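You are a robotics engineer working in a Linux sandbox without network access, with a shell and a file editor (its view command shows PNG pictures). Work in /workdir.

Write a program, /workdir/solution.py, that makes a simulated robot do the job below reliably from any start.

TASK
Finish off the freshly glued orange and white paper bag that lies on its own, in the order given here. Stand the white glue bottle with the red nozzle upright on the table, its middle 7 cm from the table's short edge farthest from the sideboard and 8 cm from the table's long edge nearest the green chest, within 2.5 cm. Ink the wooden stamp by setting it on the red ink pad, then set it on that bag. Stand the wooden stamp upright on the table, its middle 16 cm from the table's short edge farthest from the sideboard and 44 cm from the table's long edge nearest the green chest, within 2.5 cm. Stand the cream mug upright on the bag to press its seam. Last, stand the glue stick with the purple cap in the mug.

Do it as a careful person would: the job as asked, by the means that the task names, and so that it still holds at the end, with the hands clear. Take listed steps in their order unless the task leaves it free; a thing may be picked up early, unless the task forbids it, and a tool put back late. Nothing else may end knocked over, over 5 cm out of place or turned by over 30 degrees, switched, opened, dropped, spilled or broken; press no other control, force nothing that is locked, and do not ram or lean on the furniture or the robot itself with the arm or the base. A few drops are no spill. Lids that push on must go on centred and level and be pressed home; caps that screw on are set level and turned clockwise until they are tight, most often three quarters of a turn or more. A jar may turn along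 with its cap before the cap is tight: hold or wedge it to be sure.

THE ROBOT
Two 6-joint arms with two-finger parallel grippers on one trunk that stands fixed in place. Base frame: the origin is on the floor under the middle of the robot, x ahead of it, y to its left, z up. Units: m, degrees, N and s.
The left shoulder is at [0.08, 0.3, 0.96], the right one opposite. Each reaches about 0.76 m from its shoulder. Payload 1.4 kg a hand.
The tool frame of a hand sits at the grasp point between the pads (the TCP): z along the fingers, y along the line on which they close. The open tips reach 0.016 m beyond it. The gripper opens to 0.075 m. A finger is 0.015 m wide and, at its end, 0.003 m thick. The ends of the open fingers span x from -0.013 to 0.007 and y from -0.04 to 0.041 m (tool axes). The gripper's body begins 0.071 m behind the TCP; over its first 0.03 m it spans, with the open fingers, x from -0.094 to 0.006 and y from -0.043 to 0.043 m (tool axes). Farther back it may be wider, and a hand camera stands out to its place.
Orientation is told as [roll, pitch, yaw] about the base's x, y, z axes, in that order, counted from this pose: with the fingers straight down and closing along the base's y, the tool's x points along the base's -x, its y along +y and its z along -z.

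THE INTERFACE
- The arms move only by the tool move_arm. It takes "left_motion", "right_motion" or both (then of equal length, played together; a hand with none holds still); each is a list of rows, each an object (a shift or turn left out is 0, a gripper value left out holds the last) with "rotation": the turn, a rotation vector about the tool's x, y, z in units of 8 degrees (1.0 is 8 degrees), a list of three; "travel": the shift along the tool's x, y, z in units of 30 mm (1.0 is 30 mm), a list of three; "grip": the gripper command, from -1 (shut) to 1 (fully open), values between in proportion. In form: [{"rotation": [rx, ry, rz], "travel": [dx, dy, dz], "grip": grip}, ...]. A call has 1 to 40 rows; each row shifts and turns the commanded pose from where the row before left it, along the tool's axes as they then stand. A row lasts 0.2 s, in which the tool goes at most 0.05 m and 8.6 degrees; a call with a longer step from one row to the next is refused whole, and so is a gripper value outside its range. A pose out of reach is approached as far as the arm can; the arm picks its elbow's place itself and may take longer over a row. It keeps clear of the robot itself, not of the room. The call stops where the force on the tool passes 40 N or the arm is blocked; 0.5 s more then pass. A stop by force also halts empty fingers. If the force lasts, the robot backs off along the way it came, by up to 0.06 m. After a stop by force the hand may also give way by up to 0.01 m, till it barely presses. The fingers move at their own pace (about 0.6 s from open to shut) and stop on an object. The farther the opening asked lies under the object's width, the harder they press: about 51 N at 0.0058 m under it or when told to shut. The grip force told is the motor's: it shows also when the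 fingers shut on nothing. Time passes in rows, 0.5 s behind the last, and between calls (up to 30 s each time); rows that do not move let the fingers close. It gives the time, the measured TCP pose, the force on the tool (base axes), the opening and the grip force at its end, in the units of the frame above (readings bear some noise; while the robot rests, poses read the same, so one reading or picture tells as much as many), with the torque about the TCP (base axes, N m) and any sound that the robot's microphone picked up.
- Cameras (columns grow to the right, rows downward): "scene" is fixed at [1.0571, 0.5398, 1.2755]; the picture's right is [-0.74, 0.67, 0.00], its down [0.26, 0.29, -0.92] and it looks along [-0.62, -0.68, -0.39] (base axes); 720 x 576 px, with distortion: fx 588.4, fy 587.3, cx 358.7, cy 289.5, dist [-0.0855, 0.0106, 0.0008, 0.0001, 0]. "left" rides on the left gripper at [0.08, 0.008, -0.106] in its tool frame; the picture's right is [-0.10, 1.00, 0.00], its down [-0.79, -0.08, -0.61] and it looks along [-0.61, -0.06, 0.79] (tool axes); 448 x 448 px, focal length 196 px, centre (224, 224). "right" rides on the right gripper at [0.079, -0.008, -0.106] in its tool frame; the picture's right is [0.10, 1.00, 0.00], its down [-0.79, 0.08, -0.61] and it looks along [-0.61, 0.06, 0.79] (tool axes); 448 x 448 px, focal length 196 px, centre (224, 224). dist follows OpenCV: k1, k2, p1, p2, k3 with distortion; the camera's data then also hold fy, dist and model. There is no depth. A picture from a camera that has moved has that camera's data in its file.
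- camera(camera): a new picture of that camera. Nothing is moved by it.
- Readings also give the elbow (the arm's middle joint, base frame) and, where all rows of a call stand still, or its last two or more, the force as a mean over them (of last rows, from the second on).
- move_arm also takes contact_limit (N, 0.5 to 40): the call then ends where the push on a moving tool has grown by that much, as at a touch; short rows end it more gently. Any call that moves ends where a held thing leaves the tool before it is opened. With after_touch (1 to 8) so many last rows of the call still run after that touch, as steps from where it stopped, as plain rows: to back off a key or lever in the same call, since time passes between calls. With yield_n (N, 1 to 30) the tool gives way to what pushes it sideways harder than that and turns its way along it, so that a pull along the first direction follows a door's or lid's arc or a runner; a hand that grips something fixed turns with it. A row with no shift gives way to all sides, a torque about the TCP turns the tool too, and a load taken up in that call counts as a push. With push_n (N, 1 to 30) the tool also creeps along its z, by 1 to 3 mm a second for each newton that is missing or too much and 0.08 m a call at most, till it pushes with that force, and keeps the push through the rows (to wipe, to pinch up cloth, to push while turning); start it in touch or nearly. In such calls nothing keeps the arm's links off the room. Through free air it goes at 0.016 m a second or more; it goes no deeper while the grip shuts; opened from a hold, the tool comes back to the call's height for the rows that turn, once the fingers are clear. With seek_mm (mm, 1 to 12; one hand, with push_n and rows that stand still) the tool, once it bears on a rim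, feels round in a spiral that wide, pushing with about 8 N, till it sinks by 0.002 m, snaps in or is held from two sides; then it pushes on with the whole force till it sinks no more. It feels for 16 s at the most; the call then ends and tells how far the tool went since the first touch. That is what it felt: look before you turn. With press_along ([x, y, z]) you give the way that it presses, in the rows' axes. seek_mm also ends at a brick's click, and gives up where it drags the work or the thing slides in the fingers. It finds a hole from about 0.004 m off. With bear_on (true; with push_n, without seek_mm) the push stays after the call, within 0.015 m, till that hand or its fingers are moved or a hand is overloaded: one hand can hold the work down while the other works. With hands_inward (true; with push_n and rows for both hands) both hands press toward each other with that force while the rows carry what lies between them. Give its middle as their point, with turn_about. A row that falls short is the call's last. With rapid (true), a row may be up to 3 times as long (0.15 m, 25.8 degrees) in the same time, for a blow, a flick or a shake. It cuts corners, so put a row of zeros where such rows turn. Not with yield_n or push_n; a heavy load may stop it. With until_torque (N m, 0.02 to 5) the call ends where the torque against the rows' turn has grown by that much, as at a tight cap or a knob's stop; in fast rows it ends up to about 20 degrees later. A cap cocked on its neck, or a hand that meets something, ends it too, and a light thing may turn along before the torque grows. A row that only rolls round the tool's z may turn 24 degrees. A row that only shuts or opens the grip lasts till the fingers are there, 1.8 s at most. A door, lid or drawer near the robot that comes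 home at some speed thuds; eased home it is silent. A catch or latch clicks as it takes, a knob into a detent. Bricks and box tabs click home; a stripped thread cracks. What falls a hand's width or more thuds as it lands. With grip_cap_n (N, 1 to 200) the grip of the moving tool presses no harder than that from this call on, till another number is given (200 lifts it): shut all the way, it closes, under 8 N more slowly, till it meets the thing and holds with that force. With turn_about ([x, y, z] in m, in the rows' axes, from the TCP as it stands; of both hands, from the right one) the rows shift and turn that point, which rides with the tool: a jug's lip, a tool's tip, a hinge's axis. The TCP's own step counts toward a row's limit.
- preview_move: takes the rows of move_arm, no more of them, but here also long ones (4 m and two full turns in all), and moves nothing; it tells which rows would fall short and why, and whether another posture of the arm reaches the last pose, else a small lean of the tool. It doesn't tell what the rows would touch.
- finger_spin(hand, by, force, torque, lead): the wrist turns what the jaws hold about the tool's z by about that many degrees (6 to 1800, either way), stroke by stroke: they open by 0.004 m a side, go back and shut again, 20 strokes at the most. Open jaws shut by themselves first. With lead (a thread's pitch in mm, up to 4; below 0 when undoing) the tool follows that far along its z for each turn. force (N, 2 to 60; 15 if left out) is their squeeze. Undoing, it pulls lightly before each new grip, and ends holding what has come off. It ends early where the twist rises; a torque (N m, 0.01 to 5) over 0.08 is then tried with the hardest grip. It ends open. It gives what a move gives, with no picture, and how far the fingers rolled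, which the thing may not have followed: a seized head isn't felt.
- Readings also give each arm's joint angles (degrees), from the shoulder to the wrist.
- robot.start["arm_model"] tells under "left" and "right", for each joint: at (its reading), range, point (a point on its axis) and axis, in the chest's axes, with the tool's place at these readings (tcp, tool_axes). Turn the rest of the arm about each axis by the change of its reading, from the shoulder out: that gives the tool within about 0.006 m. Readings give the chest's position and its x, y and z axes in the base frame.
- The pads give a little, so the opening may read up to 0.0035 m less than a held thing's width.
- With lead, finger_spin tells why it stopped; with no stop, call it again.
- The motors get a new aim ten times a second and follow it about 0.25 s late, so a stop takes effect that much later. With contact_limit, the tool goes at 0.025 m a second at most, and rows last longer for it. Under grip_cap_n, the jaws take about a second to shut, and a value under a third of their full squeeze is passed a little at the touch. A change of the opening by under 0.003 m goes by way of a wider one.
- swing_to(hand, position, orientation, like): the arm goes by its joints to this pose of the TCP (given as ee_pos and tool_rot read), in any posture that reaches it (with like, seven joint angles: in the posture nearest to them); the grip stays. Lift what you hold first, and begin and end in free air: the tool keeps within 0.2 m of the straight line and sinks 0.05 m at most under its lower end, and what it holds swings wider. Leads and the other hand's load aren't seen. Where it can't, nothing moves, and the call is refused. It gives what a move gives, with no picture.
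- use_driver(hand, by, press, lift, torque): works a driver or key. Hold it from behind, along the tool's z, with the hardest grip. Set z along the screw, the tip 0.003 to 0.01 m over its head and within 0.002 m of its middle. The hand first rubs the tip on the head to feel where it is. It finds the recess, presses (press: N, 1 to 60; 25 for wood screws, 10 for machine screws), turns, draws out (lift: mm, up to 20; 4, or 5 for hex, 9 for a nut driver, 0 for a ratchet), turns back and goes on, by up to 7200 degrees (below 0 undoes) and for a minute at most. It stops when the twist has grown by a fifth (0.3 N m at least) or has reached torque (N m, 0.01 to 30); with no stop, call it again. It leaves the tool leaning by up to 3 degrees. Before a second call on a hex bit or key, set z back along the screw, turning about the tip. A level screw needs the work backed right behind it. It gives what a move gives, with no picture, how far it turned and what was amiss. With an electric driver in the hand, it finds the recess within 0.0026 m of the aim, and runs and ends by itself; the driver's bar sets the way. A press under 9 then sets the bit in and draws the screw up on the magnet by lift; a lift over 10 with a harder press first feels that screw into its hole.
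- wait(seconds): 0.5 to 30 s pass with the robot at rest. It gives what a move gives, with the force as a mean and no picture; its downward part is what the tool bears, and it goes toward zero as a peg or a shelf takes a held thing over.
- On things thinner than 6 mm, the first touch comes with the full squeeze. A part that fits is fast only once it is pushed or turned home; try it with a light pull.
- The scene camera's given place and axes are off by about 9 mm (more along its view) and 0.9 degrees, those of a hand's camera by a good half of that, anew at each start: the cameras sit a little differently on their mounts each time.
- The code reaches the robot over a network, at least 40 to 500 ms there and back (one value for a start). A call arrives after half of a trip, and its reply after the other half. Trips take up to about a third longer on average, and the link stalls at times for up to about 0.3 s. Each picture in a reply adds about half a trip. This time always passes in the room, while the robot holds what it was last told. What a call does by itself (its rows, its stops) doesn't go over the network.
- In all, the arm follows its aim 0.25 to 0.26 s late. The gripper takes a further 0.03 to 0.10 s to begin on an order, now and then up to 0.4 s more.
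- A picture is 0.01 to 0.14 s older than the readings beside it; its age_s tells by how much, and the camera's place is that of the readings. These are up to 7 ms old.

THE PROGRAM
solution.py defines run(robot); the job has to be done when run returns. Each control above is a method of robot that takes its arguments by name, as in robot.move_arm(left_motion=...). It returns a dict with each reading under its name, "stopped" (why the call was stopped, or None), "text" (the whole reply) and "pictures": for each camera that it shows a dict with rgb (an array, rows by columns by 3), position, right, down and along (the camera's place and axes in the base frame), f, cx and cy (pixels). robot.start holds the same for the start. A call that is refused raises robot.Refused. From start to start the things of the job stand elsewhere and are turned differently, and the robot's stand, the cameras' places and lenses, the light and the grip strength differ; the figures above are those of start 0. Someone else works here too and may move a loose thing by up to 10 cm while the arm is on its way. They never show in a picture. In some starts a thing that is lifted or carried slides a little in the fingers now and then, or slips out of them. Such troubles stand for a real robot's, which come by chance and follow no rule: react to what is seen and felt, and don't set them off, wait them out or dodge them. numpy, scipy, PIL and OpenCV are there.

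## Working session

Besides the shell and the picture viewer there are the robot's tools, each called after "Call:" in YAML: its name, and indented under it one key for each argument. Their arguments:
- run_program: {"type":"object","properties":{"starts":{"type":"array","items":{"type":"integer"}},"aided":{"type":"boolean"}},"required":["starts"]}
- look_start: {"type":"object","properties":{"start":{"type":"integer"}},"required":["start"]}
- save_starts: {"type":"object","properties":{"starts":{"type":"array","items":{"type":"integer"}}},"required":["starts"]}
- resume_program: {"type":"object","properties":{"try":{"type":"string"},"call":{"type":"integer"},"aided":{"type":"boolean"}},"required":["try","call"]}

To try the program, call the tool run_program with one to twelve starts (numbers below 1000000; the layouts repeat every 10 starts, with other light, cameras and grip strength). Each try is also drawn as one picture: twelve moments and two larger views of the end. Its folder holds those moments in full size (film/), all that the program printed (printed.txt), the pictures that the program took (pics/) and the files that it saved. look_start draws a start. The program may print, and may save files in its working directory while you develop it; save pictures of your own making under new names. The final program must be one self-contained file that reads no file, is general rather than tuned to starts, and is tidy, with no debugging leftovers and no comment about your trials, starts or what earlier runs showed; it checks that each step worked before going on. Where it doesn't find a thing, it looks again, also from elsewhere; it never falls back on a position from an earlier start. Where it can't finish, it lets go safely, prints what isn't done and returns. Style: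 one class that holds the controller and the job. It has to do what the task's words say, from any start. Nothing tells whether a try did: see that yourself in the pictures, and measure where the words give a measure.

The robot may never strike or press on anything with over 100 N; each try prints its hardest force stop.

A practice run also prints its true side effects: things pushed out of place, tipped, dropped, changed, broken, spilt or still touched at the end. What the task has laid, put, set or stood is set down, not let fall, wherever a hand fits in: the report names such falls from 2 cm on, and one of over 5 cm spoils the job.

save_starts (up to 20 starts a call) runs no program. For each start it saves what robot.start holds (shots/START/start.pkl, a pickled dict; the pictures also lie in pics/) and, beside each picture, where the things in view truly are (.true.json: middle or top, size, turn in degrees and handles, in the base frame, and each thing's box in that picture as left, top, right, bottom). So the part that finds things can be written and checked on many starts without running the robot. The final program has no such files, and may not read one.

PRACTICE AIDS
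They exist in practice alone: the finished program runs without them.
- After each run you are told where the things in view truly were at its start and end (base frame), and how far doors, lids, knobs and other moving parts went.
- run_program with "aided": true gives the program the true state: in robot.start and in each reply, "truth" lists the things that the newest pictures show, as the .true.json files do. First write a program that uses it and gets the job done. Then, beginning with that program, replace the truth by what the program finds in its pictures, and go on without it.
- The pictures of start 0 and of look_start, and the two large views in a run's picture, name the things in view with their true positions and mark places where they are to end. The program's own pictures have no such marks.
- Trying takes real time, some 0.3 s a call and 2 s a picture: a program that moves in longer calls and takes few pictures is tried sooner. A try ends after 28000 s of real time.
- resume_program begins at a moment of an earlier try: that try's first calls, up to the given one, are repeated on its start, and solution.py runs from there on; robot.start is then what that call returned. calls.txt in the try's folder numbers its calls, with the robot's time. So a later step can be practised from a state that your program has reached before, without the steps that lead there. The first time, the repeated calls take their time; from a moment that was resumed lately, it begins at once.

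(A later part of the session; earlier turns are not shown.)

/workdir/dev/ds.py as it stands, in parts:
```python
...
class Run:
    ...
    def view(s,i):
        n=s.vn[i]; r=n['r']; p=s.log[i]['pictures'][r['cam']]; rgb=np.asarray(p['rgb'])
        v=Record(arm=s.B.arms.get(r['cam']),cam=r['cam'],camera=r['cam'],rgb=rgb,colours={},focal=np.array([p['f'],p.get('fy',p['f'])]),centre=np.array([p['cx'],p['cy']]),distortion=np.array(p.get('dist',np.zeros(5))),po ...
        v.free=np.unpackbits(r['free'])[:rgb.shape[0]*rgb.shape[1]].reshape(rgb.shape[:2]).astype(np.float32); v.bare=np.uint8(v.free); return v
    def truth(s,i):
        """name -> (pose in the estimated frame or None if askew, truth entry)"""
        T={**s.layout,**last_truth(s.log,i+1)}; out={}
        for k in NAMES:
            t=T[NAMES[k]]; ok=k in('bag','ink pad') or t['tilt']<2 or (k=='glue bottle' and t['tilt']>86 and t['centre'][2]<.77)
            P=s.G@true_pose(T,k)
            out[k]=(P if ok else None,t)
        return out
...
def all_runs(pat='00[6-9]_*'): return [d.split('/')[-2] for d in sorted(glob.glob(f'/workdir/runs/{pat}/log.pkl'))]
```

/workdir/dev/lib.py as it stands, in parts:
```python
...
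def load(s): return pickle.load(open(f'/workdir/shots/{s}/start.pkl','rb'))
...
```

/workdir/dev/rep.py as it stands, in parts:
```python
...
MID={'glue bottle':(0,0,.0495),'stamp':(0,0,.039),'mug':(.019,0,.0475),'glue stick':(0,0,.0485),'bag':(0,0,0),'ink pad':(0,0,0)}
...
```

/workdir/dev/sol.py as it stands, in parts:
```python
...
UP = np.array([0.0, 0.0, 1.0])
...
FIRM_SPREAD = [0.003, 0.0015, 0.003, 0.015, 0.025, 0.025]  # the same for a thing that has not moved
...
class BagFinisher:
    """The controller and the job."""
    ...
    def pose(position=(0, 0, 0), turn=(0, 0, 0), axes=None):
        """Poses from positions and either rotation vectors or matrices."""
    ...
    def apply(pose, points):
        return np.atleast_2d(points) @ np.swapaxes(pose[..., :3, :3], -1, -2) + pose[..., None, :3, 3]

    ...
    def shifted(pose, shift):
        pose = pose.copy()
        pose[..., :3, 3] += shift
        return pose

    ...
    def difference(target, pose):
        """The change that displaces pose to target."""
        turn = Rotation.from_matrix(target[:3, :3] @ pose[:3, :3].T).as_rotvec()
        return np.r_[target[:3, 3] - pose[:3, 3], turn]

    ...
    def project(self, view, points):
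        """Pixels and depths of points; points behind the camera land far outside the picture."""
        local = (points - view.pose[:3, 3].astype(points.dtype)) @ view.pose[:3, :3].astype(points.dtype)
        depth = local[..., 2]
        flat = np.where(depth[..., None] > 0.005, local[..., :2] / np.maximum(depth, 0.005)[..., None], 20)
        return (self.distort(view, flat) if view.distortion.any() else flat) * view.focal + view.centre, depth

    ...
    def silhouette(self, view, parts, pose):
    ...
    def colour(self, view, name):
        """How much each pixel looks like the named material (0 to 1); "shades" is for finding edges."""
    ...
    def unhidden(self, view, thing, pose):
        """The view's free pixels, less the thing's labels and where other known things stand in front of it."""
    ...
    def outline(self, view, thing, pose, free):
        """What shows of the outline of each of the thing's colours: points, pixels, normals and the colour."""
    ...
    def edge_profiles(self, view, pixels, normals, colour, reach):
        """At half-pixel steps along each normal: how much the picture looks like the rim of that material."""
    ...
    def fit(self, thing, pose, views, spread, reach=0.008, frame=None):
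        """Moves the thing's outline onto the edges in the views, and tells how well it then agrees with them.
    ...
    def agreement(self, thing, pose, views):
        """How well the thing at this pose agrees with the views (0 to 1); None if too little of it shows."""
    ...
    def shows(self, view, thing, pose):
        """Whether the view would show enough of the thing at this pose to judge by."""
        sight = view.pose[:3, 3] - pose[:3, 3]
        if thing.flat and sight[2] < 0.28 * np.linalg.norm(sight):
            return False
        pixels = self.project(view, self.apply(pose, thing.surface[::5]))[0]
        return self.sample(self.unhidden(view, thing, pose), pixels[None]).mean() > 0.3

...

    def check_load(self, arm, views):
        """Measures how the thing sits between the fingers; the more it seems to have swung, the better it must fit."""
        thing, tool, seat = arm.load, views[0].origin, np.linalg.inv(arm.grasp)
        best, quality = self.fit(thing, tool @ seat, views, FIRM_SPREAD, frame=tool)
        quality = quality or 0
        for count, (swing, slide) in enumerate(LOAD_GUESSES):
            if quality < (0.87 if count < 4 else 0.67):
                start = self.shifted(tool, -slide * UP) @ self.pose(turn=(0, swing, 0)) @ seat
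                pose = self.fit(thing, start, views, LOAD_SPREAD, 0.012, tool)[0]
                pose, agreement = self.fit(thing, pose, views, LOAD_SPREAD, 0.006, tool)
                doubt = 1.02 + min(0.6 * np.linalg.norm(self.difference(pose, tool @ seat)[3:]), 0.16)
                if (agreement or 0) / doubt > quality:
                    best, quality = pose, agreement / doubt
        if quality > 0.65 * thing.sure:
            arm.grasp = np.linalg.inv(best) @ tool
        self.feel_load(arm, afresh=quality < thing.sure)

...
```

```bash
cd /workdir; export OMP_NUM_THREADS=1 OPENBLAS_NUM_THREADS=1; pkill -f z4.py; rm dev/gold/012_start203.pkl dev/gold/012_start301.pkl; (timeout 250 python dev/z3.py 0 &) ; timeout 250 python dev/z3.py 1; sleep 45;  ls -la dev/gold/*.pkl | awk '$5<100'; ls dev/gold/*.pkl | wc -l; pgrep -f z3.py
nohup python dev/z4.py 0 2 1 0.7 1 > /tmp/z40.txt 2>&1 &
nohup python dev/z4.py 1 2 1 0.7 1 > /tmp/z41.txt 2>&1 &
cat dev/ds.py; python dev/rep.py pics 017_start7620 89 95
```

```text
012_start301 [9 p3.9 e612] [9 p3.9 e612]
012_start203 [10 p3.8 e1707] [10 p3.8 e1704]
012_start204 [10 p4.6 e956] [10 p4.6 e953]
82
"""Offline data set: views of logged runs with true poses brought into the run's estimated frame."""
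from off import *
from rep import last_truth, MID, mm
import glob
def tp(T,name):
    t=T.get(NAMES[name])
    if t is None: return None
    return true_pose(T,name)
class Run:
    def __init__(s,run):
        s.name=run; s.log=log=getlog(run); s.notes=notes=log[0]['notes']; s.B=B=BagFinisher(Record(start=log[0]))
        s.n0=[n for n in notes if n['name']=='survey'][0]; T=last_truth(log,s.n0['n']); s.layout=layout_truth(int(run.split('start')[1].split('_')[0]))
        a=[];b=[]
        for k,P in s.n0['poses'].items():
            t=T.get(NAMES[k])
            if t: a.append((t.get('centre') or t['top'])[:2]); b.append(B.apply(P,np.array(MID[k]))[0,:2])
        a,b=np.array(a),np.array(b); ok=np.linalg.norm(b-a-np.median(b-a,0),axis=1)<.015; a,b=a[ok],b[ok]; A,Bb=a-a.mean(0),b-b.mean(0)
        th=np.arctan2((A[:,0]*Bb[:,1]-A[:,1]*Bb[:,0]).sum(),(A*Bb).sum()); G=B.pose(turn=th*UP); G[:2,3]=b.mean(0)-G[:2,:2]@a.mean(0); s.G=G
        for t in B.things.values(): t.missing=False
        s.vn={n['n']-1:n for n in notes if n['name']=='take_view'}
        s.idx=[i for i in s.vn if i>=s.n0['n']]
        B.on_cloth=(B.apply(np.linalg.inv(s.n0['table']),GRID)[...,:2]>-.04).all(-1)&(B.apply(np.linalg.inv(s.n0['table']),GRID)[...,0]<.85); B.table=s.n0['table']
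        V=[s.view(i) for i in s.vn if i<s.n0['n']]; B.balance(V); B.balance(V); s.survey=V
    def view(s,i):
        n=s.vn[i]; r=n['r']; p=s.log[i]['pictures'][r['cam']]; rgb=np.asarray(p['rgb'])
        v=Record(arm=s.B.arms.get(r['cam']),cam=r['cam'],camera=r['cam'],rgb=rgb,colours={},focal=np.array([p['f'],p.get('fy',p['f'])]),centre=np.array([p['cx'],p['cy']]),distortion=np.array(p.get('dist',np.zeros(5))),pose=r['pose'],origin=r['origin'],i=i,matched=r['matched'])
        v.free=np.unpackbits(r['free'])[:rgb.shape[0]*rgb.shape[1]].reshape(rgb.shape[:2]).astype(np.float32); v.bare=np.uint8(v.free); return v
    def truth(s,i):
        """name -> (pose in the estimated frame or None if askew, truth entry)"""
        T={**s.layout,**last_truth(s.log,i+1)}; out={}
        for k in NAMES:
            t=T[NAMES[k]]; ok=k in('bag','ink pad') or t['tilt']<2 or (k=='glue bottle' and t['tilt']>86 and t['centre'][2]<.77)
            P=s.G@true_pose(T,k)
            out[k]=(P if ok else None,t)
        return out
    def held(s,i):
        n=s.vn[i]; return n['thing'] if any(g is not None for g in n['grasps'].values()) else None
def all_runs(pat='00[6-9]_*'): return [d.split('/')[-2] for d in sorted(glob.glob(f'/workdir/runs/{pat}/log.pkl'))]
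```

View /workdir/dev/a.png

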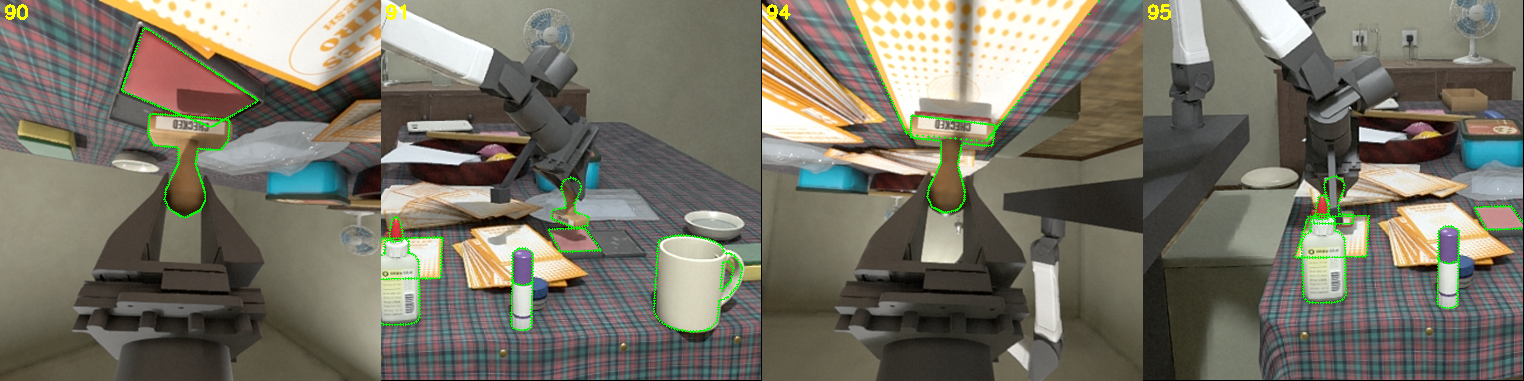

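```bash
cd /workdir; export OMP_NUM_THREADS=1 OPENBLAS_NUM_THREADS=1; cat > dev/z5.py <<'E'
from ds import *
np.set_printoptions(precision=2)
R=Run(sys.argv[1]); B=R.B; N=int(sys.argv[2])
j,n=[(j,n) for j,n in enumerate(R.notes) if n['name']=='check_load' and n['n']>=N][0]
tv=[m for m in R.notes[:j] if m['name']=='take_view'][-2:]; h=tv[0]['r']['cam']; G=tv[0]['grasps'][h]; k=n['thing']
V=[R.view(m['n']-1) for m in tv]; t=B.things[k]
for nm,x in B.things.items(): x.pose=n['poses'][nm]
tool=V[0].origin; firm,q=B.fit(t,tool@np.linalg.inv(G),V,FIRM_SPREAD,frame=tool); new=tool@np.linalg.inv(n['grasps'][h])
ims=[]
for nm,P in (('old',tool@np.linalg.inv(G)),('firm',firm),('new',new)):
    print(nm,B.agreement(t,P,V),[B.agreement(t,P,[v]) for v in V],[B.shows(v,t,P) for v in V],B.difference(P,tool@np.linalg.inv(G)))
    row=[]
    for v in V:
        im=cv2.resize(v.rgb[...,::-1],None,fx=4,fy=4,interpolation=cv2.INTER_CUBIC)
        free=B.unhidden(v,t,P)
        for _,px,nr,col in B.outline(v,t,P,free):
            e=B.edge_profiles(v,px,nr,col,1)[1].max(1)
            for p,x in zip(px,e): cv2.circle(im,np.int32(p*4).tolist(),2,(0,int(255*min(x/.35,1)),int(255*(1-min(x/.35,1)))),-1)
        c=(B.project(v,B.apply(P,t.middle))[0][0]*4).astype(int); row.append(np.pad(im,((240,240),(240,240),(0,0)))[c[1]:c[1]+480,c[0]:c[0]+480])
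    ims.append(np.vstack(row))
cv2.imwrite('/workdir/dev/a.png',np.hstack(ims))
E
timeout 200 python dev/z5.py 017_start7620 95
```

```text
old 0.595475546111291 [np.float64(0.595475546111291), None] [np.True_, np.False_] [0. 0. 0. 0. 0. 0.]
firm 0.6339009756279178 [np.float64(0.6339009756279178), None] [np.True_, np.False_] [-0.    0.    0.   -0.    0.01 -0.  ]
new 0.7842891413560601 [np.float64(0.7842891413560601), None] [np.True_, np.False_] [-0.   -0.01  0.   -0.32  0.03 -0.01]
```

View /workdir/dev/a.png

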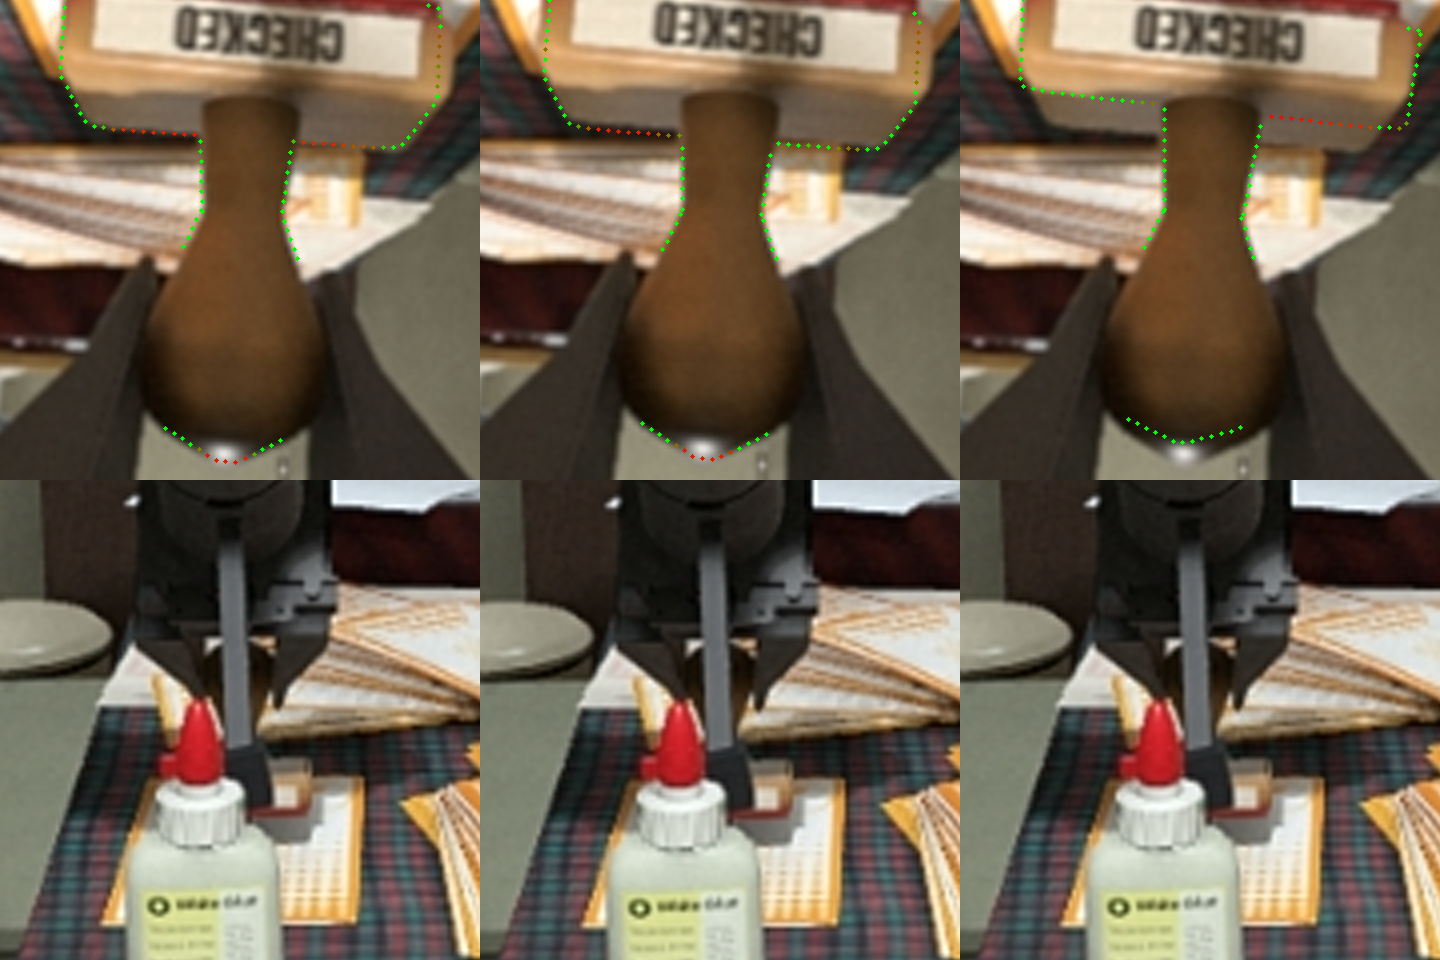

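```bash
cd /workdir; export OMP_NUM_THREADS=1 OPENBLAS_NUM_THREADS=1; cat > dev/z6.py <<'E'
# pairs of successive in-hand pictures -> /tmp/pairs.pkl
from ds import *
out=[]
for run in all_runs('009_*')+all_runs('01[0-7]_*'):
    try: R=Run(run)
    except Exception as e: continue
    B=R.B; prev=None
    for j,n in enumerate(R.notes):
        if n['name'] in('set_down','plan_next'): prev=None
        if n['name']!='check_load': continue
        tv=[m for m in R.notes[:j] if m['name']=='take_view'][-2:]; h=tv[0]['r']['cam']; G=tv[0]['grasps'][h]; k=n['thing'] or tv[0]['thing']
        if k is None or G is None or n['grasps'][h] is None: prev=None; continue
        v=R.view(tv[0]['n']-1); tr=R.truth(tv[1]['n']-1)[k][1]; P=v.origin@np.linalg.inv(G)
        cur=dict(rgb=v.rgb,free=np.uint8(v.free),pose=v.pose,origin=v.origin,focal=v.focal,centre=v.centre,gain=B.gains[h].copy(),G=G,G1=n['grasps'][h],tilt=tr['tilt'],btilt=np.degrees(np.arccos(min(P[2,2],1))),n=n['n'],
                 e=B.apply(P,np.array(MID[k]))[0]-B.apply(R.G,np.array(tr['centre']))[0])
        if prev: out.append((run,k,prev,cur))
        prev=cur
    del R
pickle.dump(out,open('/tmp/pairs.pkl','wb')); print(len(out))
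E
timeout 560 python dev/z6.py; cat /tmp/z40.txt /tmp/z41.txt | wc -l
```

```text
408
4
```

```bash
cd /workdir; export OMP_NUM_THREADS=1 OPENBLAS_NUM_THREADS=1; cat > dev/z7.py <<'E'
from off import *
np.set_printoptions(precision=2)
P=pickle.load(open('/tmp/pairs.pkl','rb'))
log=pickle.load(open('/workdir/dev/gold/005_start0.log','rb')); B=BagFinisher(Record(start=log[0]))
def view(d,rgb=None):
    B.gains['left']=d['gain']
    v=Record(camera='left',rgb=d['rgb'] if rgb is None else rgb,colours={},focal=d['focal'],centre=d['centre'],distortion=np.zeros(5),pose=d['pose'],origin=d['origin'],free=np.float32(d['free'])); B.colour(v,'shades'); return v
def grad(v,eps):
    s=B.colour(v,'shades'); g=np.concatenate([np.gradient(s,axis=0),np.gradient(s,axis=1)],-1)
    return g/np.sqrt((g**2).sum(-1,keepdims=True)+eps**2)
def same(a,b,mask,eps):
    x,y=grad(a,eps)[mask],grad(b,eps)[mask]; return (x*y).sum()/np.sqrt((x*x).sum()*(y*y).sum()+1e-9)
def moved(d,t,swing,slide):
    """the picture as it would be had the thing moved (flow from its front surface)"""
    v=view(d); tool=d['origin']; seat=np.linalg.inv(d['G1']); P0=tool@seat; P1=B.shifted(tool,-slide*UP)@B.pose(turn=(0,swing,0))@seat
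    p0,_=B.project(v,B.apply(P0,t.surface)); p1,z=B.project(v,B.apply(P1,t.surface))
    m=cv2.dilate(B.silhouette(v,t.parts,P1)|B.silhouette(v,t.parts,P0),np.ones((3,3)))*d['free']>0; yx=np.argwhere(m)
    _,i=cKDTree(p1).query(yx[:,::-1]+.5,k=8); i=np.take_along_axis(i,z[i].argmin(1)[:,None],1)[:,0]
    src=(yx[:,::-1]+p0[i]-p1[i]).astype(np.float32); rgb=d['rgb'].copy(); rgb[m]=cv2.remap(d['rgb'],src[:30000,0][None],src[:30000,1][None],cv2.INTER_LINEAR)[0] if len(src)<30000 else 0
    return rgb
res={}
for run,k,a,b in P[::int(sys.argv[1])]:
    t=B.things[k]; va,vb=view(a),view(b)
    sil=B.silhouette(vb,t.parts,b['origin']@np.linalg.inv(b['G']))*b['free']
    ch=B.difference(np.linalg.inv(b['G1']),np.linalg.inv(b['G'])); row=[]
    for vv in [vb]+[view(b,moved(b,t,*m)) for m in ((.14,0),(-.25,0),(0,.006))]:
        row.append([same(va,vv,m>0,eps) for m in (sil,cv2.erode(sil,np.ones((5,5)))) for eps in (.03,.1)])
    res.setdefault(k,[]).append(row)
    if row[0][1]<.5 or np.linalg.norm(ch[3:])>.1: print(run,b['n'],k,np.array(row[0]),'fit change',(ch[:3]*1000).round(),np.degrees(np.linalg.norm(ch[3:])).round(),'tilt',round(b['btilt']),b['tilt'])
for k,x in res.items():
    x=np.array(x); print(k,len(x))
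    print('  same  p2/p10/p50',*np.percentile(x[:,0],[2,10,50],axis=0))
    for i,nm in ((1,'8deg'),(2,'14deg'),(3,'6mm')): print('  ',nm,'p50/p90/max',*np.percentile(x[:,i],[50,90,100],axis=0))
E
timeout 560 python dev/z7.py 1; cat /tmp/z40.txt /tmp/z41.txt | wc -l
```

```text
009_start102 42 glue bottle [0.42 0.4  0.48 0.5 ] fit change [-1.  0.  0.] 0.0 tilt 1 1
009_start102 69 stamp [0.3  0.35 0.25 0.27] fit change [-1.  0.  0.] 1.0 tilt 0 1
009_start102 95 stamp [0.31 0.38 0.28 0.35] fit change [-1.  0.  1.] 0.0 tilt 0 1
009_start102 157 mug [0.1  0.24 0.07 0.2 ] fit change [-0. -0. -2.] 0.0 tilt 0 1
009_start107 39 glue bottle [0.26 0.32 0.26 0.32] fit change [-3. -1.  3.] 2.0 tilt 1 2
009_start107 66 stamp [0.45 0.49 0.4  0.41] fit change [ 1.  0. -1.] 1.0 tilt 1 2
009_start107 186 stamp [0.4  0.45 0.39 0.45] fit change [ 0. -1. -2.] 1.0 tilt 0 2
009_start107 214 mug [0.15 0.17 0.16 0.19] fit change [-2.  1.  0.] 0.0 tilt 1 2
009_start107 254 glue stick [0.38 0.42 0.38 0.42] fit change [-1. -0.  2.] 0.0 tilt 0 1
009_start112 39 glue bottle [0.11 0.08 0.12 0.08] fit change [-2. -1.  8.] 2.0 tilt 1 4
009_start112 65 stamp [0.44 0.45 0.42 0.42] fit change [-0.  2.  0.] 2.0 tilt 0 1
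009_start112 97 stamp [0.35 0.39 0.33 0.37] fit change [-0.  1. -0.] 2.0 tilt 1 1
009_start112 127 stamp [0.42 0.47 0.39 0.42] fit change [-0. -0.  0.] 1.0 tilt 0 0
009_start112 156 mug [0.11 0.24 0.08 0.2 ] fit change [-1. -0. -2.] 1.0 tilt 1 1
009_start117 40 glue bottle [0.29 0.35 0.28 0.35] fit change [ 0. -1.  0.] 1.0 tilt 0 1
009_start117 66 stamp [0.32 0.4  0.23 0.27] fit change [ 0.  0. -1.] 1.0 tilt 1 1
009_start117 217 mug [0.11 0.11 0.11 0.13] fit change [-3.  1.  1.] 2.0 tilt 1 5
009_start117 241 glue stick [0.41 0.45 0.44 0.5 ] fit change [-0. -1.  1.] 0.0 tilt 0 1
009_start120 41 glue bottle [0.25 0.3  0.28 0.34] fit change [ 1. -1. -3.] 1.0 tilt 0 1
009_start120 125 stamp [0.38 0.44 0.35 0.42] fit change [-0.  0.  0.] 0.0 tilt 0 1
009_start120 155 mug [ 0.   -0.01  0.01 -0.01] fit change [-6.  0.  6.] 2.0 tilt 1 7
009_start124 41 glue bottle [0.29 0.31 0.3  0.31] fit change [ 3. -1. -0.] 2.0 tilt 1 2
009_start124 156 mug [0.28 0.42 0.2  0.27] fit change [-1.  1. -1.] 2.0 tilt 0 1
009_start124 180 glue stick [0.25 0.34 0.18 0.3 ] fit change [-1. -1.  2.] 1.0 tilt 0 1
009_start128 116 stamp [0.45 0.48 0.43 0.46] fit change [-1. -0.  1.] 1.0 tilt 1 1
009_start128 167 stamp [0.42 0.47 0.4  0.45] fit change [-0. -0.  1.] 1.0 tilt 0 1
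009_start128 204 mug [0.4  0.41 0.42 0.47] fit change [ 1.  1. -2.] 1.0 tilt 0 4
009_start128 228 glue stick [0.51 0.48 0.57 0.55] fit change [ 0. -1. -1.] 0.0 tilt 1 1
009_start131 39 glue bottle [0.24 0.3  0.28 0.34] fit change [-2. -5.  0.] 3.0 tilt 1 2
009_start131 68 stamp [0.31 0.29 0.3  0.28] fit change [-0.  0. -0.] 0.0 tilt 1 0
009_start131 93 stamp [0.32 0.21 0.4  0.34] fit change [-2. -0.  2.] 1.0 tilt 0 1
009_start131 117 stamp [0.32 0.36 0.27 0.31] fit change [-1.  0.  0.] 1.0 tilt 0 1
009_start131 145 mug [0.11 0.21 0.03 0.05] fit change [-0. -0.  0.] 1.0 tilt 1 0
010_start1000 38 glue bottle [0.32 0.38 0.37 0.44] fit change [ 2.  1. -4.] 1.0 tilt 0 1
010_start1013 43 glue bottle [0.25 0.33 0.23 0.29] fit change [-0. -1. -0.] 1.0 tilt 0 1
010_start1013 212 mug [0.26 0.33 0.26 0.35] fit change [ 1. -1.  0.] 1.0 tilt 0 2
010_start1031 38 glue bottle [0.39 0.39 0.46 0.52] fit change [-1. -1.  2.] 1.0 tilt 0 1
010_start1031 73 stamp [0.25 0.25 0.23 0.22] fit change [0. 0. 1.] 1.0 tilt 0 1
010_start1031 107 stamp [0.4  0.44 0.42 0.49] fit change [-1. -0.  1.] 1.0 tilt 1 1
010_start1031 131 stamp [0.28 0.35 0.19 0.23] fit change [ 0.  0. -0.] 1.0 tilt 1 0
010_start1031 167 mug [0.27 0.4  0.25 0.41] fit change [ 0.  0. -0.] 2.0 tilt 1 2
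010_start1031 193 glue stick [0.28 0.32 0.25 0.27] fit change [ 2. -1.  1.] 1.0 tilt 1 1
010_start1031 261 glue stick [0.2  0.22 0.16 0.17] fit change [-69.  -2.  -4.] 51.0 tilt 0 2
010_start1031 274 glue stick [0.32 0.37 0.26 0.3 ] fit change [-27.  -1. -30.] 29.0 tilt 0 49
010_start1031 286 glue stick [0.33 0.33 0.32 0.3 ] fit change [0. 0. 3.] 1.0 tilt 0 76
010_start1031 491 mug [0.15 0.27 0.15 0.32] fit change [ 0.  0. -0.] 1.0 tilt 0 3
010_start1031 553 glue stick [0.41 0.49 0.39 0.46] fit change [-5. -0. -0.] 0.0 tilt 0 1
010_start2005 66 glue bottle [0.29 0.36 0.29 0.35] fit change [ 1.  1. -2.] 1.0 tilt 0 1
010_start2005 91 stamp [0.24 0.27 0.19 0.2 ] fit change [-0.  0. -0.] 1.0 tilt 0 0
010_start2005 115 stamp [0.33 0.39 0.31 0.37] fit change [-1.  0. -0.] 1.0 tilt 1 2
010_start2005 142 stamp [0.41 0.46 0.37 0.42] fit change [ 0.  0. -3.] 1.0 tilt 0 1
010_start2005 172 mug [0.2  0.28 0.17 0.24] fit change [0. 0. 0.] 0.0 tilt 1 0
010_start2005 201 glue stick [0.36 0.4  0.37 0.41] fit change [-2.  0.  2.] 1.0 tilt 1 1
010_start2106 39 glue bottle [0.21 0.29 0.18 0.25] fit change [-1.  1.  1.] 0.0 tilt 0 1
010_start2106 92 stamp [0.42 0.49 0.42 0.52] fit change [ 0.  1. -1.] 2.0 tilt 0 1
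010_start2106 148 stamp [0.28 0.32 0.24 0.27] fit change [0. 1. 0.] 1.0 tilt 1 0
010_start2106 177 mug [ 0.05  0.16 -0.01  0.01] fit change [-1. -1. -1.] 0.0 tilt 1 1
010_start2106 200 glue stick [0.42 0.47 0.44 0.5 ] fit change [-0.  0. -0.] 0.0 tilt 0 1
010_start2209 38 glue bottle [0.26 0.36 0.25 0.34] fit change [-0.  0. -1.] 0.0 tilt 0 1
010_start2209 66 stamp [0.27 0.32 0.2  0.23] fit change [ 0.  0. -1.] 1.0 tilt 1 1
010_start2209 122 stamp [0.38 0.41 0.34 0.36] fit change [ 1. -1. -1.] 1.0 tilt 1 1
010_start2302 39 glue bottle [0.47 0.4  0.54 0.52] fit change [-2.  0.  3.] 0.0 tilt 0 3
010_start2302 67 stamp [0.42 0.47 0.37 0.39] fit change [ 0.  0. -1.] 0.0 tilt 0 1
010_start2302 92 stamp [0.27 0.31 0.27 0.32] fit change [ 0.  1. -1.] 0.0 tilt 1 1
010_start2302 149 mug [0.03 0.04 0.04 0.06] fit change [-3.  1.  3.] 1.0 tilt 0 2
011_start200 38 glue bottle [0.24 0.3  0.28 0.35] fit change [ 2. -1. -3.] 1.0 tilt 1 1
011_start200 150 mug [ 0.05  0.16 -0.01 -0.  ] fit change [-0. -0. -1.] 0.0 tilt 0 1
011_start200 174 glue stick [0.26 0.35 0.23 0.33] fit change [-1. -0.  1.] 0.0 tilt 1 1
011_start201 41 glue bottle [0.23 0.3  0.25 0.32] fit change [-0. -0. -1.] 0.0 tilt 1 1
011_start201 67 stamp [0.36 0.34 0.34 0.31] fit change [-0.  0.  0.] 1.0 tilt 0 1
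011_start201 94 stamp [0.3  0.18 0.38 0.3 ] fit change [-2. -0.  2.] 1.0 tilt 1 1
011_start201 121 stamp [0.38 0.42 0.35 0.4 ] fit change [-1.  0.  1.] 1.0 tilt 0 1
011_start201 152 mug [0.01 0.02 0.02 0.02] fit change [-9. -1.  6.] 3.0 tilt 0 8
011_start202 38 glue bottle [0.46 0.41 0.51 0.5 ] fit change [-1.  0.  2.] 0.0 tilt 1 2
011_start202 69 stamp [0.3  0.37 0.27 0.34] fit change [-2.  0. -0.] 1.0 tilt 0 2
011_start202 94 stamp [0.09 0.1  0.08 0.09] fit change [ 0.  1. -2.] 2.0 tilt 1 2
011_start202 151 mug [0.11 0.19 0.06 0.11] fit change [-3. -1.  0.] 1.0 tilt 1 1
011_start203 96 glue bottle [0.22 0.29 0.27 0.35] fit change [-5. -3.  4.] 4.0 tilt 1 1
011_start205 39 glue bottle [0.23 0.31 0.22 0.3 ] fit change [ 2.  1. -2.] 1.0 tilt 1 1
011_start205 64 stamp [0.44 0.49 0.38 0.41] fit change [-1.  0.  2.] 1.0 tilt 0 2
011_start205 151 mug [0.18 0.27 0.16 0.24] fit change [ 0. -1. -0.] 1.0 tilt 0 1
011_start205 179 glue stick [0.19 0.22 0.21 0.25] fit change [-0. -0.  1.] 0.0 tilt 1 1
011_start206 40 glue bottle [0.28 0.34 0.27 0.33] fit change [ 0. -0. -1.] 1.0 tilt 0 1
011_start206 148 mug [0.11 0.27 0.05 0.18] fit change [-1. -0.  0.] 1.0 tilt 0 4
011_start207 39 glue bottle [0.24 0.31 0.22 0.28] fit change [ 1. -1. -1.] 1.0 tilt 0 1
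011_start207 64 stamp [0.3  0.34 0.22 0.24] fit change [ 0.  0. -0.] 1.0 tilt 0 0
011_start207 90 stamp [0.41 0.48 0.42 0.51] fit change [ 1.  1. -1.] 1.0 tilt 1 1
011_start207 117 stamp [0.34 0.4  0.31 0.38] fit change [ 0. -1.  0.] 1.0 tilt 0 0
011_start207 145 mug [0.27 0.39 0.24 0.36] fit change [-1.  0. -1.] 3.0 tilt 0 2
011_start207 168 glue stick [0.4  0.46 0.39 0.47] fit change [-0. -0.  2.] 1.0 tilt 1 1
011_start208 91 stamp [0.46 0.46 0.46 0.48] fit change [-1. -0.  1.] 1.0 tilt 1 0
011_start208 145 stamp [0.45 0.48 0.42 0.45] fit change [ 0.  1. -1.] 1.0 tilt 0 1
011_start208 184 mug [0.35 0.36 0.38 0.42] fit change [-1. -0. -4.] 2.0 tilt 0 2
011_start209 38 glue bottle [0.29 0.37 0.27 0.36] fit change [ 0.  1. -0.] 1.0 tilt 0 1
011_start209 63 stamp [0.43 0.47 0.38 0.39] fit change [ 0. -0. -1.] 1.0 tilt 1 0
011_start209 116 stamp [0.36 0.42 0.31 0.37] fit change [ 1. -0. -1.] 1.0 tilt 1 1
011_start209 145 mug [0.44 0.46 0.43 0.46] fit change [-1. -0.  0.] 1.0 tilt 1 2
011_start209 190 glue stick [0.41 0.44 0.46 0.52] fit change [-0. -0.  1.] 0.0 tilt 0 1
011_start210 38 glue bottle [0.28 0.35 0.28 0.35] fit change [-2.  1.  1.] 1.0 tilt 1 2
011_start210 147 mug [0.1  0.15 0.06 0.04] fit change [-1. -0. -1.] 1.0 tilt 1 1
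011_start210 174 glue stick [0.33 0.38 0.31 0.38] fit change [-1. -0.  1.] 0.0 tilt 1 0
011_start214 38 glue bottle [0.3  0.31 0.3  0.31] fit change [ 1. -1. -1.] 1.0 tilt 1 1
011_start214 119 stamp [0.34 0.37 0.33 0.36] fit change [-0. -0.  0.] 1.0 tilt 1 1
011_start214 148 mug [0.12 0.1  0.12 0.07] fit change [-2.  1.  3.] 3.0 tilt 1 4
012_start203 39 glue bottle [0.25 0.32 0.24 0.32] fit change [-3. -2.  3.] 2.0 tilt 1 1
012_start203 91 stamp [0.42 0.44 0.44 0.49] fit change [1. 0. 0.] 1.0 tilt 1 1
012_start203 152 mug [0.2  0.27 0.18 0.26] fit change [-0.  0.  1.] 1.0 tilt 1 1
012_start204 42 glue bottle [0.25 0.28 0.27 0.29] fit change [ 2. -0. -0.] 1.0 tilt 0 2
012_start204 70 stamp [0.47 0.5  0.43 0.45] fit change [ 1.  0. -1.] 0.0 tilt 0 1
012_start204 120 stamp [0.3  0.32 0.3  0.32] fit change [-1.  0.  1.] 0.0 tilt 0 1
012_start204 152 mug [-0.03 -0.04 -0.04 -0.1 ] fit change [-1.  1.  3.] 2.0 tilt 1 4
012_start300 38 glue bottle [0.29 0.37 0.29 0.37] fit change [ 1. -1. -1.] 1.0 tilt 0 1
012_start300 64 stamp [0.37 0.43 0.3  0.33] fit change [-1.  0.  1.] 0.0 tilt 1 2
012_start300 144 mug [0.07 0.16 0.03 0.04] fit change [-0. -1. -1.] 1.0 tilt 1 1
012_start300 168 glue stick [0.28 0.34 0.28 0.34] fit change [-1. -0.  2.] 0.0 tilt 1 1
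012_start301 64 stamp [0.24 0.25 0.22 0.22] fit change [-0.  0. -0.] 0.0 tilt 0 1
012_start301 90 stamp [0.21 0.12 0.27 0.22] fit change [-2. -0.  2.] 1.0 tilt 1 1
012_start301 117 stamp [0.31 0.38 0.27 0.34] fit change [-1. -0.  0.] 1.0 tilt 0 1
012_start301 148 mug [0.12 0.24 0.09 0.2 ] fit change [-1.  0. -0.] 2.0 tilt 1 2
012_start302 40 glue bottle [0.56 0.49 0.64 0.62] fit change [-1. -0.  3.] 1.0 tilt 1 1
012_start302 70 stamp [0.45 0.5  0.41 0.43] fit change [-1.  0. -0.] 1.0 tilt 0 1
012_start302 94 stamp [0.23 0.25 0.22 0.25] fit change [ 0.  0. -1.] 1.0 tilt 0 1
012_start302 119 stamp [0.44 0.48 0.42 0.45] fit change [-0.  0.  0.] 1.0 tilt 0 1
012_start302 163 mug [0.07 0.18 0.02 0.07] fit change [-0.  0.  0.] 1.0 tilt 0 1
012_start302 186 glue stick [0.42 0.47 0.43 0.49] fit change [-1.  1.  1.] 1.0 tilt 0 0
012_start305 39 glue bottle [0.32 0.39 0.34 0.42] fit change [ 2.  0. -2.] 1.0 tilt 1 1
012_start305 68 stamp [0.4  0.46 0.36 0.41] fit change [-1. -0. -0.] 1.0 tilt 1 2
012_start305 97 stamp [0.42 0.49 0.42 0.51] fit change [-1. -0.  0.] 0.0 tilt 1 1
012_start305 158 mug [0.14 0.13 0.13 0.12] fit change [-4.  1.  3.] 2.0 tilt 1 2
012_start305 184 glue stick [0.45 0.47 0.44 0.45] fit change [-1. -0.  0.] 0.0 tilt 1 1
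012_start308 91 stamp [0.35 0.38 0.34 0.37] fit change [-1.  0.  0.] 0.0 tilt 1 1
012_start308 143 stamp [0.39 0.46 0.34 0.38] fit change [ 0.  0. -1.] 0.0 tilt 0 0
012_start308 172 mug [0.33 0.35 0.32 0.33] fit change [ 1. -2. -2.] 10.0 tilt 1 3
012_start309 39 glue bottle [0.13 0.16 0.14 0.16] fit change [5. 0. 3.] 4.0 tilt 0 6
012_start309 64 stamp [0.25 0.3  0.19 0.21] fit change [ 0. -0. -1.] 1.0 tilt 1 1
012_start309 92 stamp [0.43 0.5  0.44 0.54] fit change [-0.  1. -1.] 2.0 tilt 1 1
012_start309 118 stamp [0.29 0.33 0.26 0.29] fit change [-0.  1.  0.] 1.0 tilt 0 1
012_start309 154 mug [0.08 0.09 0.07 0.07] fit change [-3.  0.  2.] 2.0 tilt 1 2
012_start309 182 glue stick [0.41 0.45 0.44 0.48] fit change [-0.  0.  0.] 0.0 tilt 1 1
013_start2104 41 glue bottle [0.2  0.23 0.19 0.22] fit change [-1. -4.  2.] 3.0 tilt 0 1
013_start2104 72 stamp [0.39 0.45 0.34 0.38] fit change [-0.  0.  0.] 1.0 tilt 0 0
013_start2104 98 stamp [0.38 0.43 0.33 0.36] fit change [ 0. -0. -0.] 1.0 tilt 0 2
013_start2104 169 stamp [0.41 0.5  0.38 0.47] fit change [-0.  0.  1.] 0.0 tilt 0 0
013_start2104 194 mug [-0.03 -0.1  -0.02 -0.09] fit change [-0.  1.  5.] 3.0 tilt 0 5
013_start2203 39 glue bottle [0.24 0.26 0.23 0.26] fit change [-0. -1.  0.] 1.0 tilt 1 1
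013_start2203 117 stamp [0.38 0.46 0.35 0.43] fit change [ 0. -1. -0.] 2.0 tilt 0 0
013_start400 38 glue bottle [0.26 0.32 0.29 0.35] fit change [-0. -2. -3.] 1.0 tilt 1 1
013_start400 116 stamp [0.41 0.49 0.44 0.55] fit change [-0.  0.  0.] 1.0 tilt 1 0
013_start400 147 mug [0.04 0.01 0.05 0.04] fit change [0. 1. 5.] 3.0 tilt 1 2
013_start400 170 glue stick [0.32 0.41 0.32 0.41] fit change [ 0. -0. -0.] 0.0 tilt 0 0
013_start401 39 glue bottle [0.51 0.48 0.59 0.62] fit change [-1. -1.  2.] 1.0 tilt 0 0
013_start401 65 stamp [0.35 0.32 0.33 0.29] fit change [ 0. -0. -0.] 0.0 tilt 0 1
013_start401 91 stamp [0.28 0.15 0.36 0.28] fit change [-2. -0.  2.] 1.0 tilt 1 1
013_start401 117 stamp [0.4  0.43 0.41 0.46] fit change [-1. -0.  1.] 0.0 tilt 0 1
013_start401 150 mug [0.24 0.42 0.23 0.5 ] fit change [-1.  0. -1.] 0.0 tilt 0 1
013_start402 94 stamp [0.28 0.3  0.25 0.28] fit change [ 1.  0. -2.] 1.0 tilt 0 1
013_start402 122 stamp [0.45 0.49 0.42 0.46] fit change [-0. -0. -0.] 1.0 tilt 1 1
013_start402 153 mug [0.34 0.45 0.32 0.45] fit change [-0.  0. -1.] 2.0 tilt 1 3
013_start403 40 glue bottle [0.25 0.32 0.26 0.33] fit change [ 1. -0. -2.] 1.0 tilt 1 1
013_start403 149 mug [0.33 0.47 0.32 0.51] fit change [-0. -0.  0.] 0.0 tilt 1 2
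013_start404 38 glue bottle [0.29 0.29 0.31 0.32] fit change [ 1. -0. -2.] 0.0 tilt 1 0
013_start404 147 mug [ 0.04  0.13 -0.04 -0.02] fit change [-1. -0. -0.] 2.0 tilt 1 2
013_start405 39 glue bottle [0.25 0.3  0.29 0.37] fit change [ 1.  1. -1.] 1.0 tilt 0 1
013_start405 94 stamp [0.41 0.49 0.38 0.47] fit change [ 0.  0. -1.] 1.0 tilt 1 0
013_start405 150 mug [0.21 0.29 0.19 0.27] fit change [-1.  0.  1.] 0.0 tilt 1 0
013_start405 178 glue stick [0.4 0.4 0.4 0.4] fit change [ 1. -0.  0.] 1.0 tilt 1 3
013_start406 39 glue bottle [0.23 0.32 0.23 0.32] fit change [ 0.  0. -0.] 1.0 tilt 0 1
013_start406 65 stamp [0.32 0.39 0.25 0.29] fit change [-1.  0.  1.] 1.0 tilt 1 1
013_start406 146 mug [ 0.08  0.23 -0.01  0.07] fit change [-0. -1. -2.] 1.0 tilt 0 2
013_start407 39 glue bottle [0.24 0.33 0.21 0.3 ] fit change [ 1. -1. -1.] 1.0 tilt 0 1
013_start407 64 stamp [0.47 0.5  0.42 0.41] fit change [-0.  0. -1.] 1.0 tilt 1 1
013_start408 92 stamp [0.34 0.37 0.31 0.35] fit change [-1.  0.  0.] 1.0 tilt 0 1
013_start408 147 stamp [0.43 0.49 0.38 0.43] fit change [-0. -0.  0.] 1.0 tilt 0 2
013_start408 178 mug [0.39 0.36 0.46 0.5 ] fit change [-1. -0.  1.] 2.0 tilt 1 1
013_start409 39 glue bottle [0.27 0.34 0.27 0.33] fit change [-1. -1.  1.] 1.0 tilt 1 1
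013_start409 67 stamp [0.34 0.42 0.27 0.3 ] fit change [-0.  0. -2.] 1.0 tilt 1 1
013_start409 120 stamp [0.41 0.45 0.38 0.4 ] fit change [ 0. -1. -0.] 1.0 tilt 0 1
013_start409 149 mug [0.21 0.28 0.2  0.28] fit change [ 0. -1. -1.] 2.0 tilt 1 1
013_start409 174 glue stick [0.38 0.45 0.38 0.48] fit change [-1. -0.  2.] 0.0 tilt 0 0
014_start1045 38 glue bottle [0.29 0.37 0.32 0.41] fit change [ 1. -0. -3.] 0.0 tilt 1 1
014_start1045 63 stamp [0.39 0.45 0.33 0.37] fit change [ 0. -0. -1.] 1.0 tilt 1 0
014_start1045 112 stamp [0.35 0.43 0.32 0.41] fit change [-1.  0.  0.] 0.0 tilt 1 1
014_start1045 197 mug [0.28 0.36 0.26 0.36] fit change [-0.  0.  0.] 1.0 tilt 1 2
014_start1052 41 glue bottle [0.45 0.43 0.52 0.54] fit change [-0. -0.  3.] 2.0 tilt 0 3
014_start1052 65 stamp [0.35 0.38 0.3  0.32] fit change [-0.  0.  0.] 1.0 tilt 0 1
014_start1052 103 stamp [0.26 0.31 0.24 0.29] fit change [-0.  1. -0.] 1.0 tilt 1 1
014_start1052 185 mug [0.35 0.48 0.31 0.45] fit change [-0.  0. -1.] 1.0 tilt 1 1
014_start1052 217 glue stick [0.24 0.27 0.23 0.26] fit change [-1.  1.  1.] 0.0 tilt 0 1
014_start2017 67 glue bottle [0.41 0.32 0.5  0.47] fit change [-1. -0.  2.] 1.0 tilt 1 2
014_start2017 94 stamp [0.32 0.39 0.25 0.27] fit change [-1.  0.  0.] 1.0 tilt 0 1
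014_start2203 40 glue bottle [0.23 0.28 0.25 0.31] fit change [ 1.  0. -2.] 1.0 tilt 0 1
014_start2203 65 stamp [0.41 0.49 0.37 0.46] fit change [-0. -1. -0.] 1.0 tilt 1 2
014_start2203 120 stamp [0.4  0.49 0.39 0.5 ] fit change [ 1. -0. -1.] 1.0 tilt 0 1
014_start2203 215 mug [0.05 0.1  0.05 0.1 ] fit change [ 0.  0. -0.] 2.0 tilt 1 1
014_start2215 40 glue bottle [0.24 0.31 0.27 0.34] fit change [ 2. -0. -3.] 1.0 tilt 1 1
014_start2215 65 stamp [0.31 0.36 0.25 0.29] fit change [-0.  0.  0.] 1.0 tilt 1 1
014_start2215 97 stamp [0.29 0.37 0.24 0.31] fit change [ 0. -0. -1.] 0.0 tilt 1 0
014_start2215 127 stamp [0.37 0.41 0.33 0.37] fit change [-0. -0. -1.] 1.0 tilt 0 0
014_start2316 39 glue bottle [0.24 0.3  0.23 0.29] fit change [-0. -1. -0.] 1.0 tilt 0 2
014_start2316 91 stamp [0.41 0.49 0.43 0.53] fit change [-2.  0.  1.] 0.0 tilt 0 1
014_start2316 119 stamp [0.37 0.47 0.31 0.41] fit change [ 0.  1. -1.] 1.0 tilt 0 2
014_start2316 153 mug [0.07 0.19 0.01 0.05] fit change [-0. -0. -0.] 0.0 tilt 0 1
014_start2316 211 glue stick [0.36 0.46 0.34 0.44] fit change [1. 0. 0.] 0.0 tilt 1 1
014_start2404 64 glue bottle [0.36 0.39 0.36 0.39] fit change [-0. -2. -1.] 1.0 tilt 0 1
014_start2404 176 mug [0.15 0.24 0.1  0.1 ] fit change [-2. -0. -1.] 5.0 tilt 0 1
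014_start2601 69 stamp [0.34 0.35 0.32 0.31] fit change [ 0. -0. -1.] 0.0 tilt 0 1
014_start2601 93 stamp [0.26 0.16 0.33 0.27] fit change [-3. -0.  2.] 1.0 tilt 0 1
014_start2601 120 stamp [0.37 0.42 0.35 0.41] fit change [-1. -1.  1.] 1.0 tilt 0 0
017_start7620 38 glue bottle [0.28 0.35 0.35 0.44] fit change [-5. -4.  4.] 5.0 tilt 0 0
017_start7620 96 stamp [0.6  0.68 0.61 0.71] fit change [ 5.  1. -8.] 19.0 tilt 0 1
017_start7620 209 mug [ 0.02 -0.02  0.04 -0.02] fit change [-7.  0.  7.] 7.0 tilt 1 7
017_start7623 46 glue bottle [0.29 0.31 0.29 0.3 ] fit change [ 3. -2. -3.] 2.0 tilt 0 1
017_start7623 154 mug [0.15 0.22 0.13 0.21] fit change [ 2.  0. -1.] 2.0 tilt 1 1
017_start7623 179 glue stick [0.3  0.41 0.24 0.36] fit change [-0.  1.  0.] 1.0 tilt 0 1
017_start7628 66 glue bottle [0.22 0.23 0.15 0.12] fit change [-0.  0.  3.] 1.0 tilt 90 88
017_start7628 117 stamp [0.47 0.48 0.46 0.47] fit change [ 0. -0.  0.] 0.0 tilt 1 1
017_start7628 167 stamp [0.41 0.48 0.37 0.42] fit change [-0.  0. -0.] 1.0 tilt 1 1
017_start7628 197 mug [0.29 0.27 0.27 0.24] fit change [-1. -1. -2.] 3.0 tilt 1 2
glue bottle 63
  same  p2/p10/p50 [0.15 0.17 0.14 0.13] [0.23 0.28 0.22 0.28] [0.29 0.34 0.29 0.35]
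   8deg p50/p90/max [0.04 0.05 0.05 0.05] [0.38 0.36 0.42 0.41] [0.54 0.46 0.59 0.54]
   14deg p50/p90/max [0.01 0.01 0.   0.01] [0.25 0.24 0.24 0.25] [0.31 0.29 0.33 0.33]
   6mm p50/p90/max [0.17 0.19 0.19 0.21] [0.24 0.25 0.27 0.3 ] [0.38 0.37 0.39 0.38]
stamp 176
  same  p2/p10/p50 [0.24 0.17 0.2  0.22] [0.3  0.32 0.26 0.28] [0.45 0.5  0.42 0.47]
   8deg p50/p90/max [0.28 0.3  0.24 0.26] [0.36 0.41 0.33 0.35] [0.47 0.49 0.46 0.46]
   14deg p50/p90/max [0.15 0.16 0.13 0.12] [0.28 0.32 0.25 0.26] [0.39 0.46 0.31 0.34]
   6mm p50/p90/max [0.08 0.08 0.05 0.05] [0.13 0.14 0.1  0.11] [0.19 0.2  0.24 0.18]
mug 61
  same  p2/p10/p50 [-0.02 -0.04 -0.04 -0.08] [0.04 0.04 0.01 0.01] [0.18 0.27 0.16 0.24]
   8deg p50/p90/max [0.08 0.08 0.07 0.05] [0.22 0.19 0.23 0.17] [0.34 0.33 0.38 0.31]
   14deg p50/p90/max [0.04 0.03 0.04 0.01] [0.14 0.09 0.15 0.09] [0.23 0.2  0.26 0.2 ]
   6mm p50/p90/max [0.07 0.08 0.07 0.05] [0.23 0.18 0.23 0.18] [0.32 0.3  0.35 0.31]
glue stick 108
  same  p2/p10/p50 [0.24 0.27 0.21 0.26] [0.33 0.4  0.32 0.39] [0.62 0.68 0.63 0.72]
   8deg p50/p90/max [0.42 0.44 0.41 0.4 ] [0.64 0.64 0.62 0.61] [0.72 0.72 0.74 0.73]
   14deg p50/p90/max [0.26 0.26 0.23 0.22] [0.4  0.39 0.39 0.37] [0.49 0.5  0.49 0.49]
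   6mm p50/p90/max [0.28 0.25 0.25 0.2 ] [0.42 0.37 0.41 0.34] [0.46 0.41 0.46 0.42]
10
```

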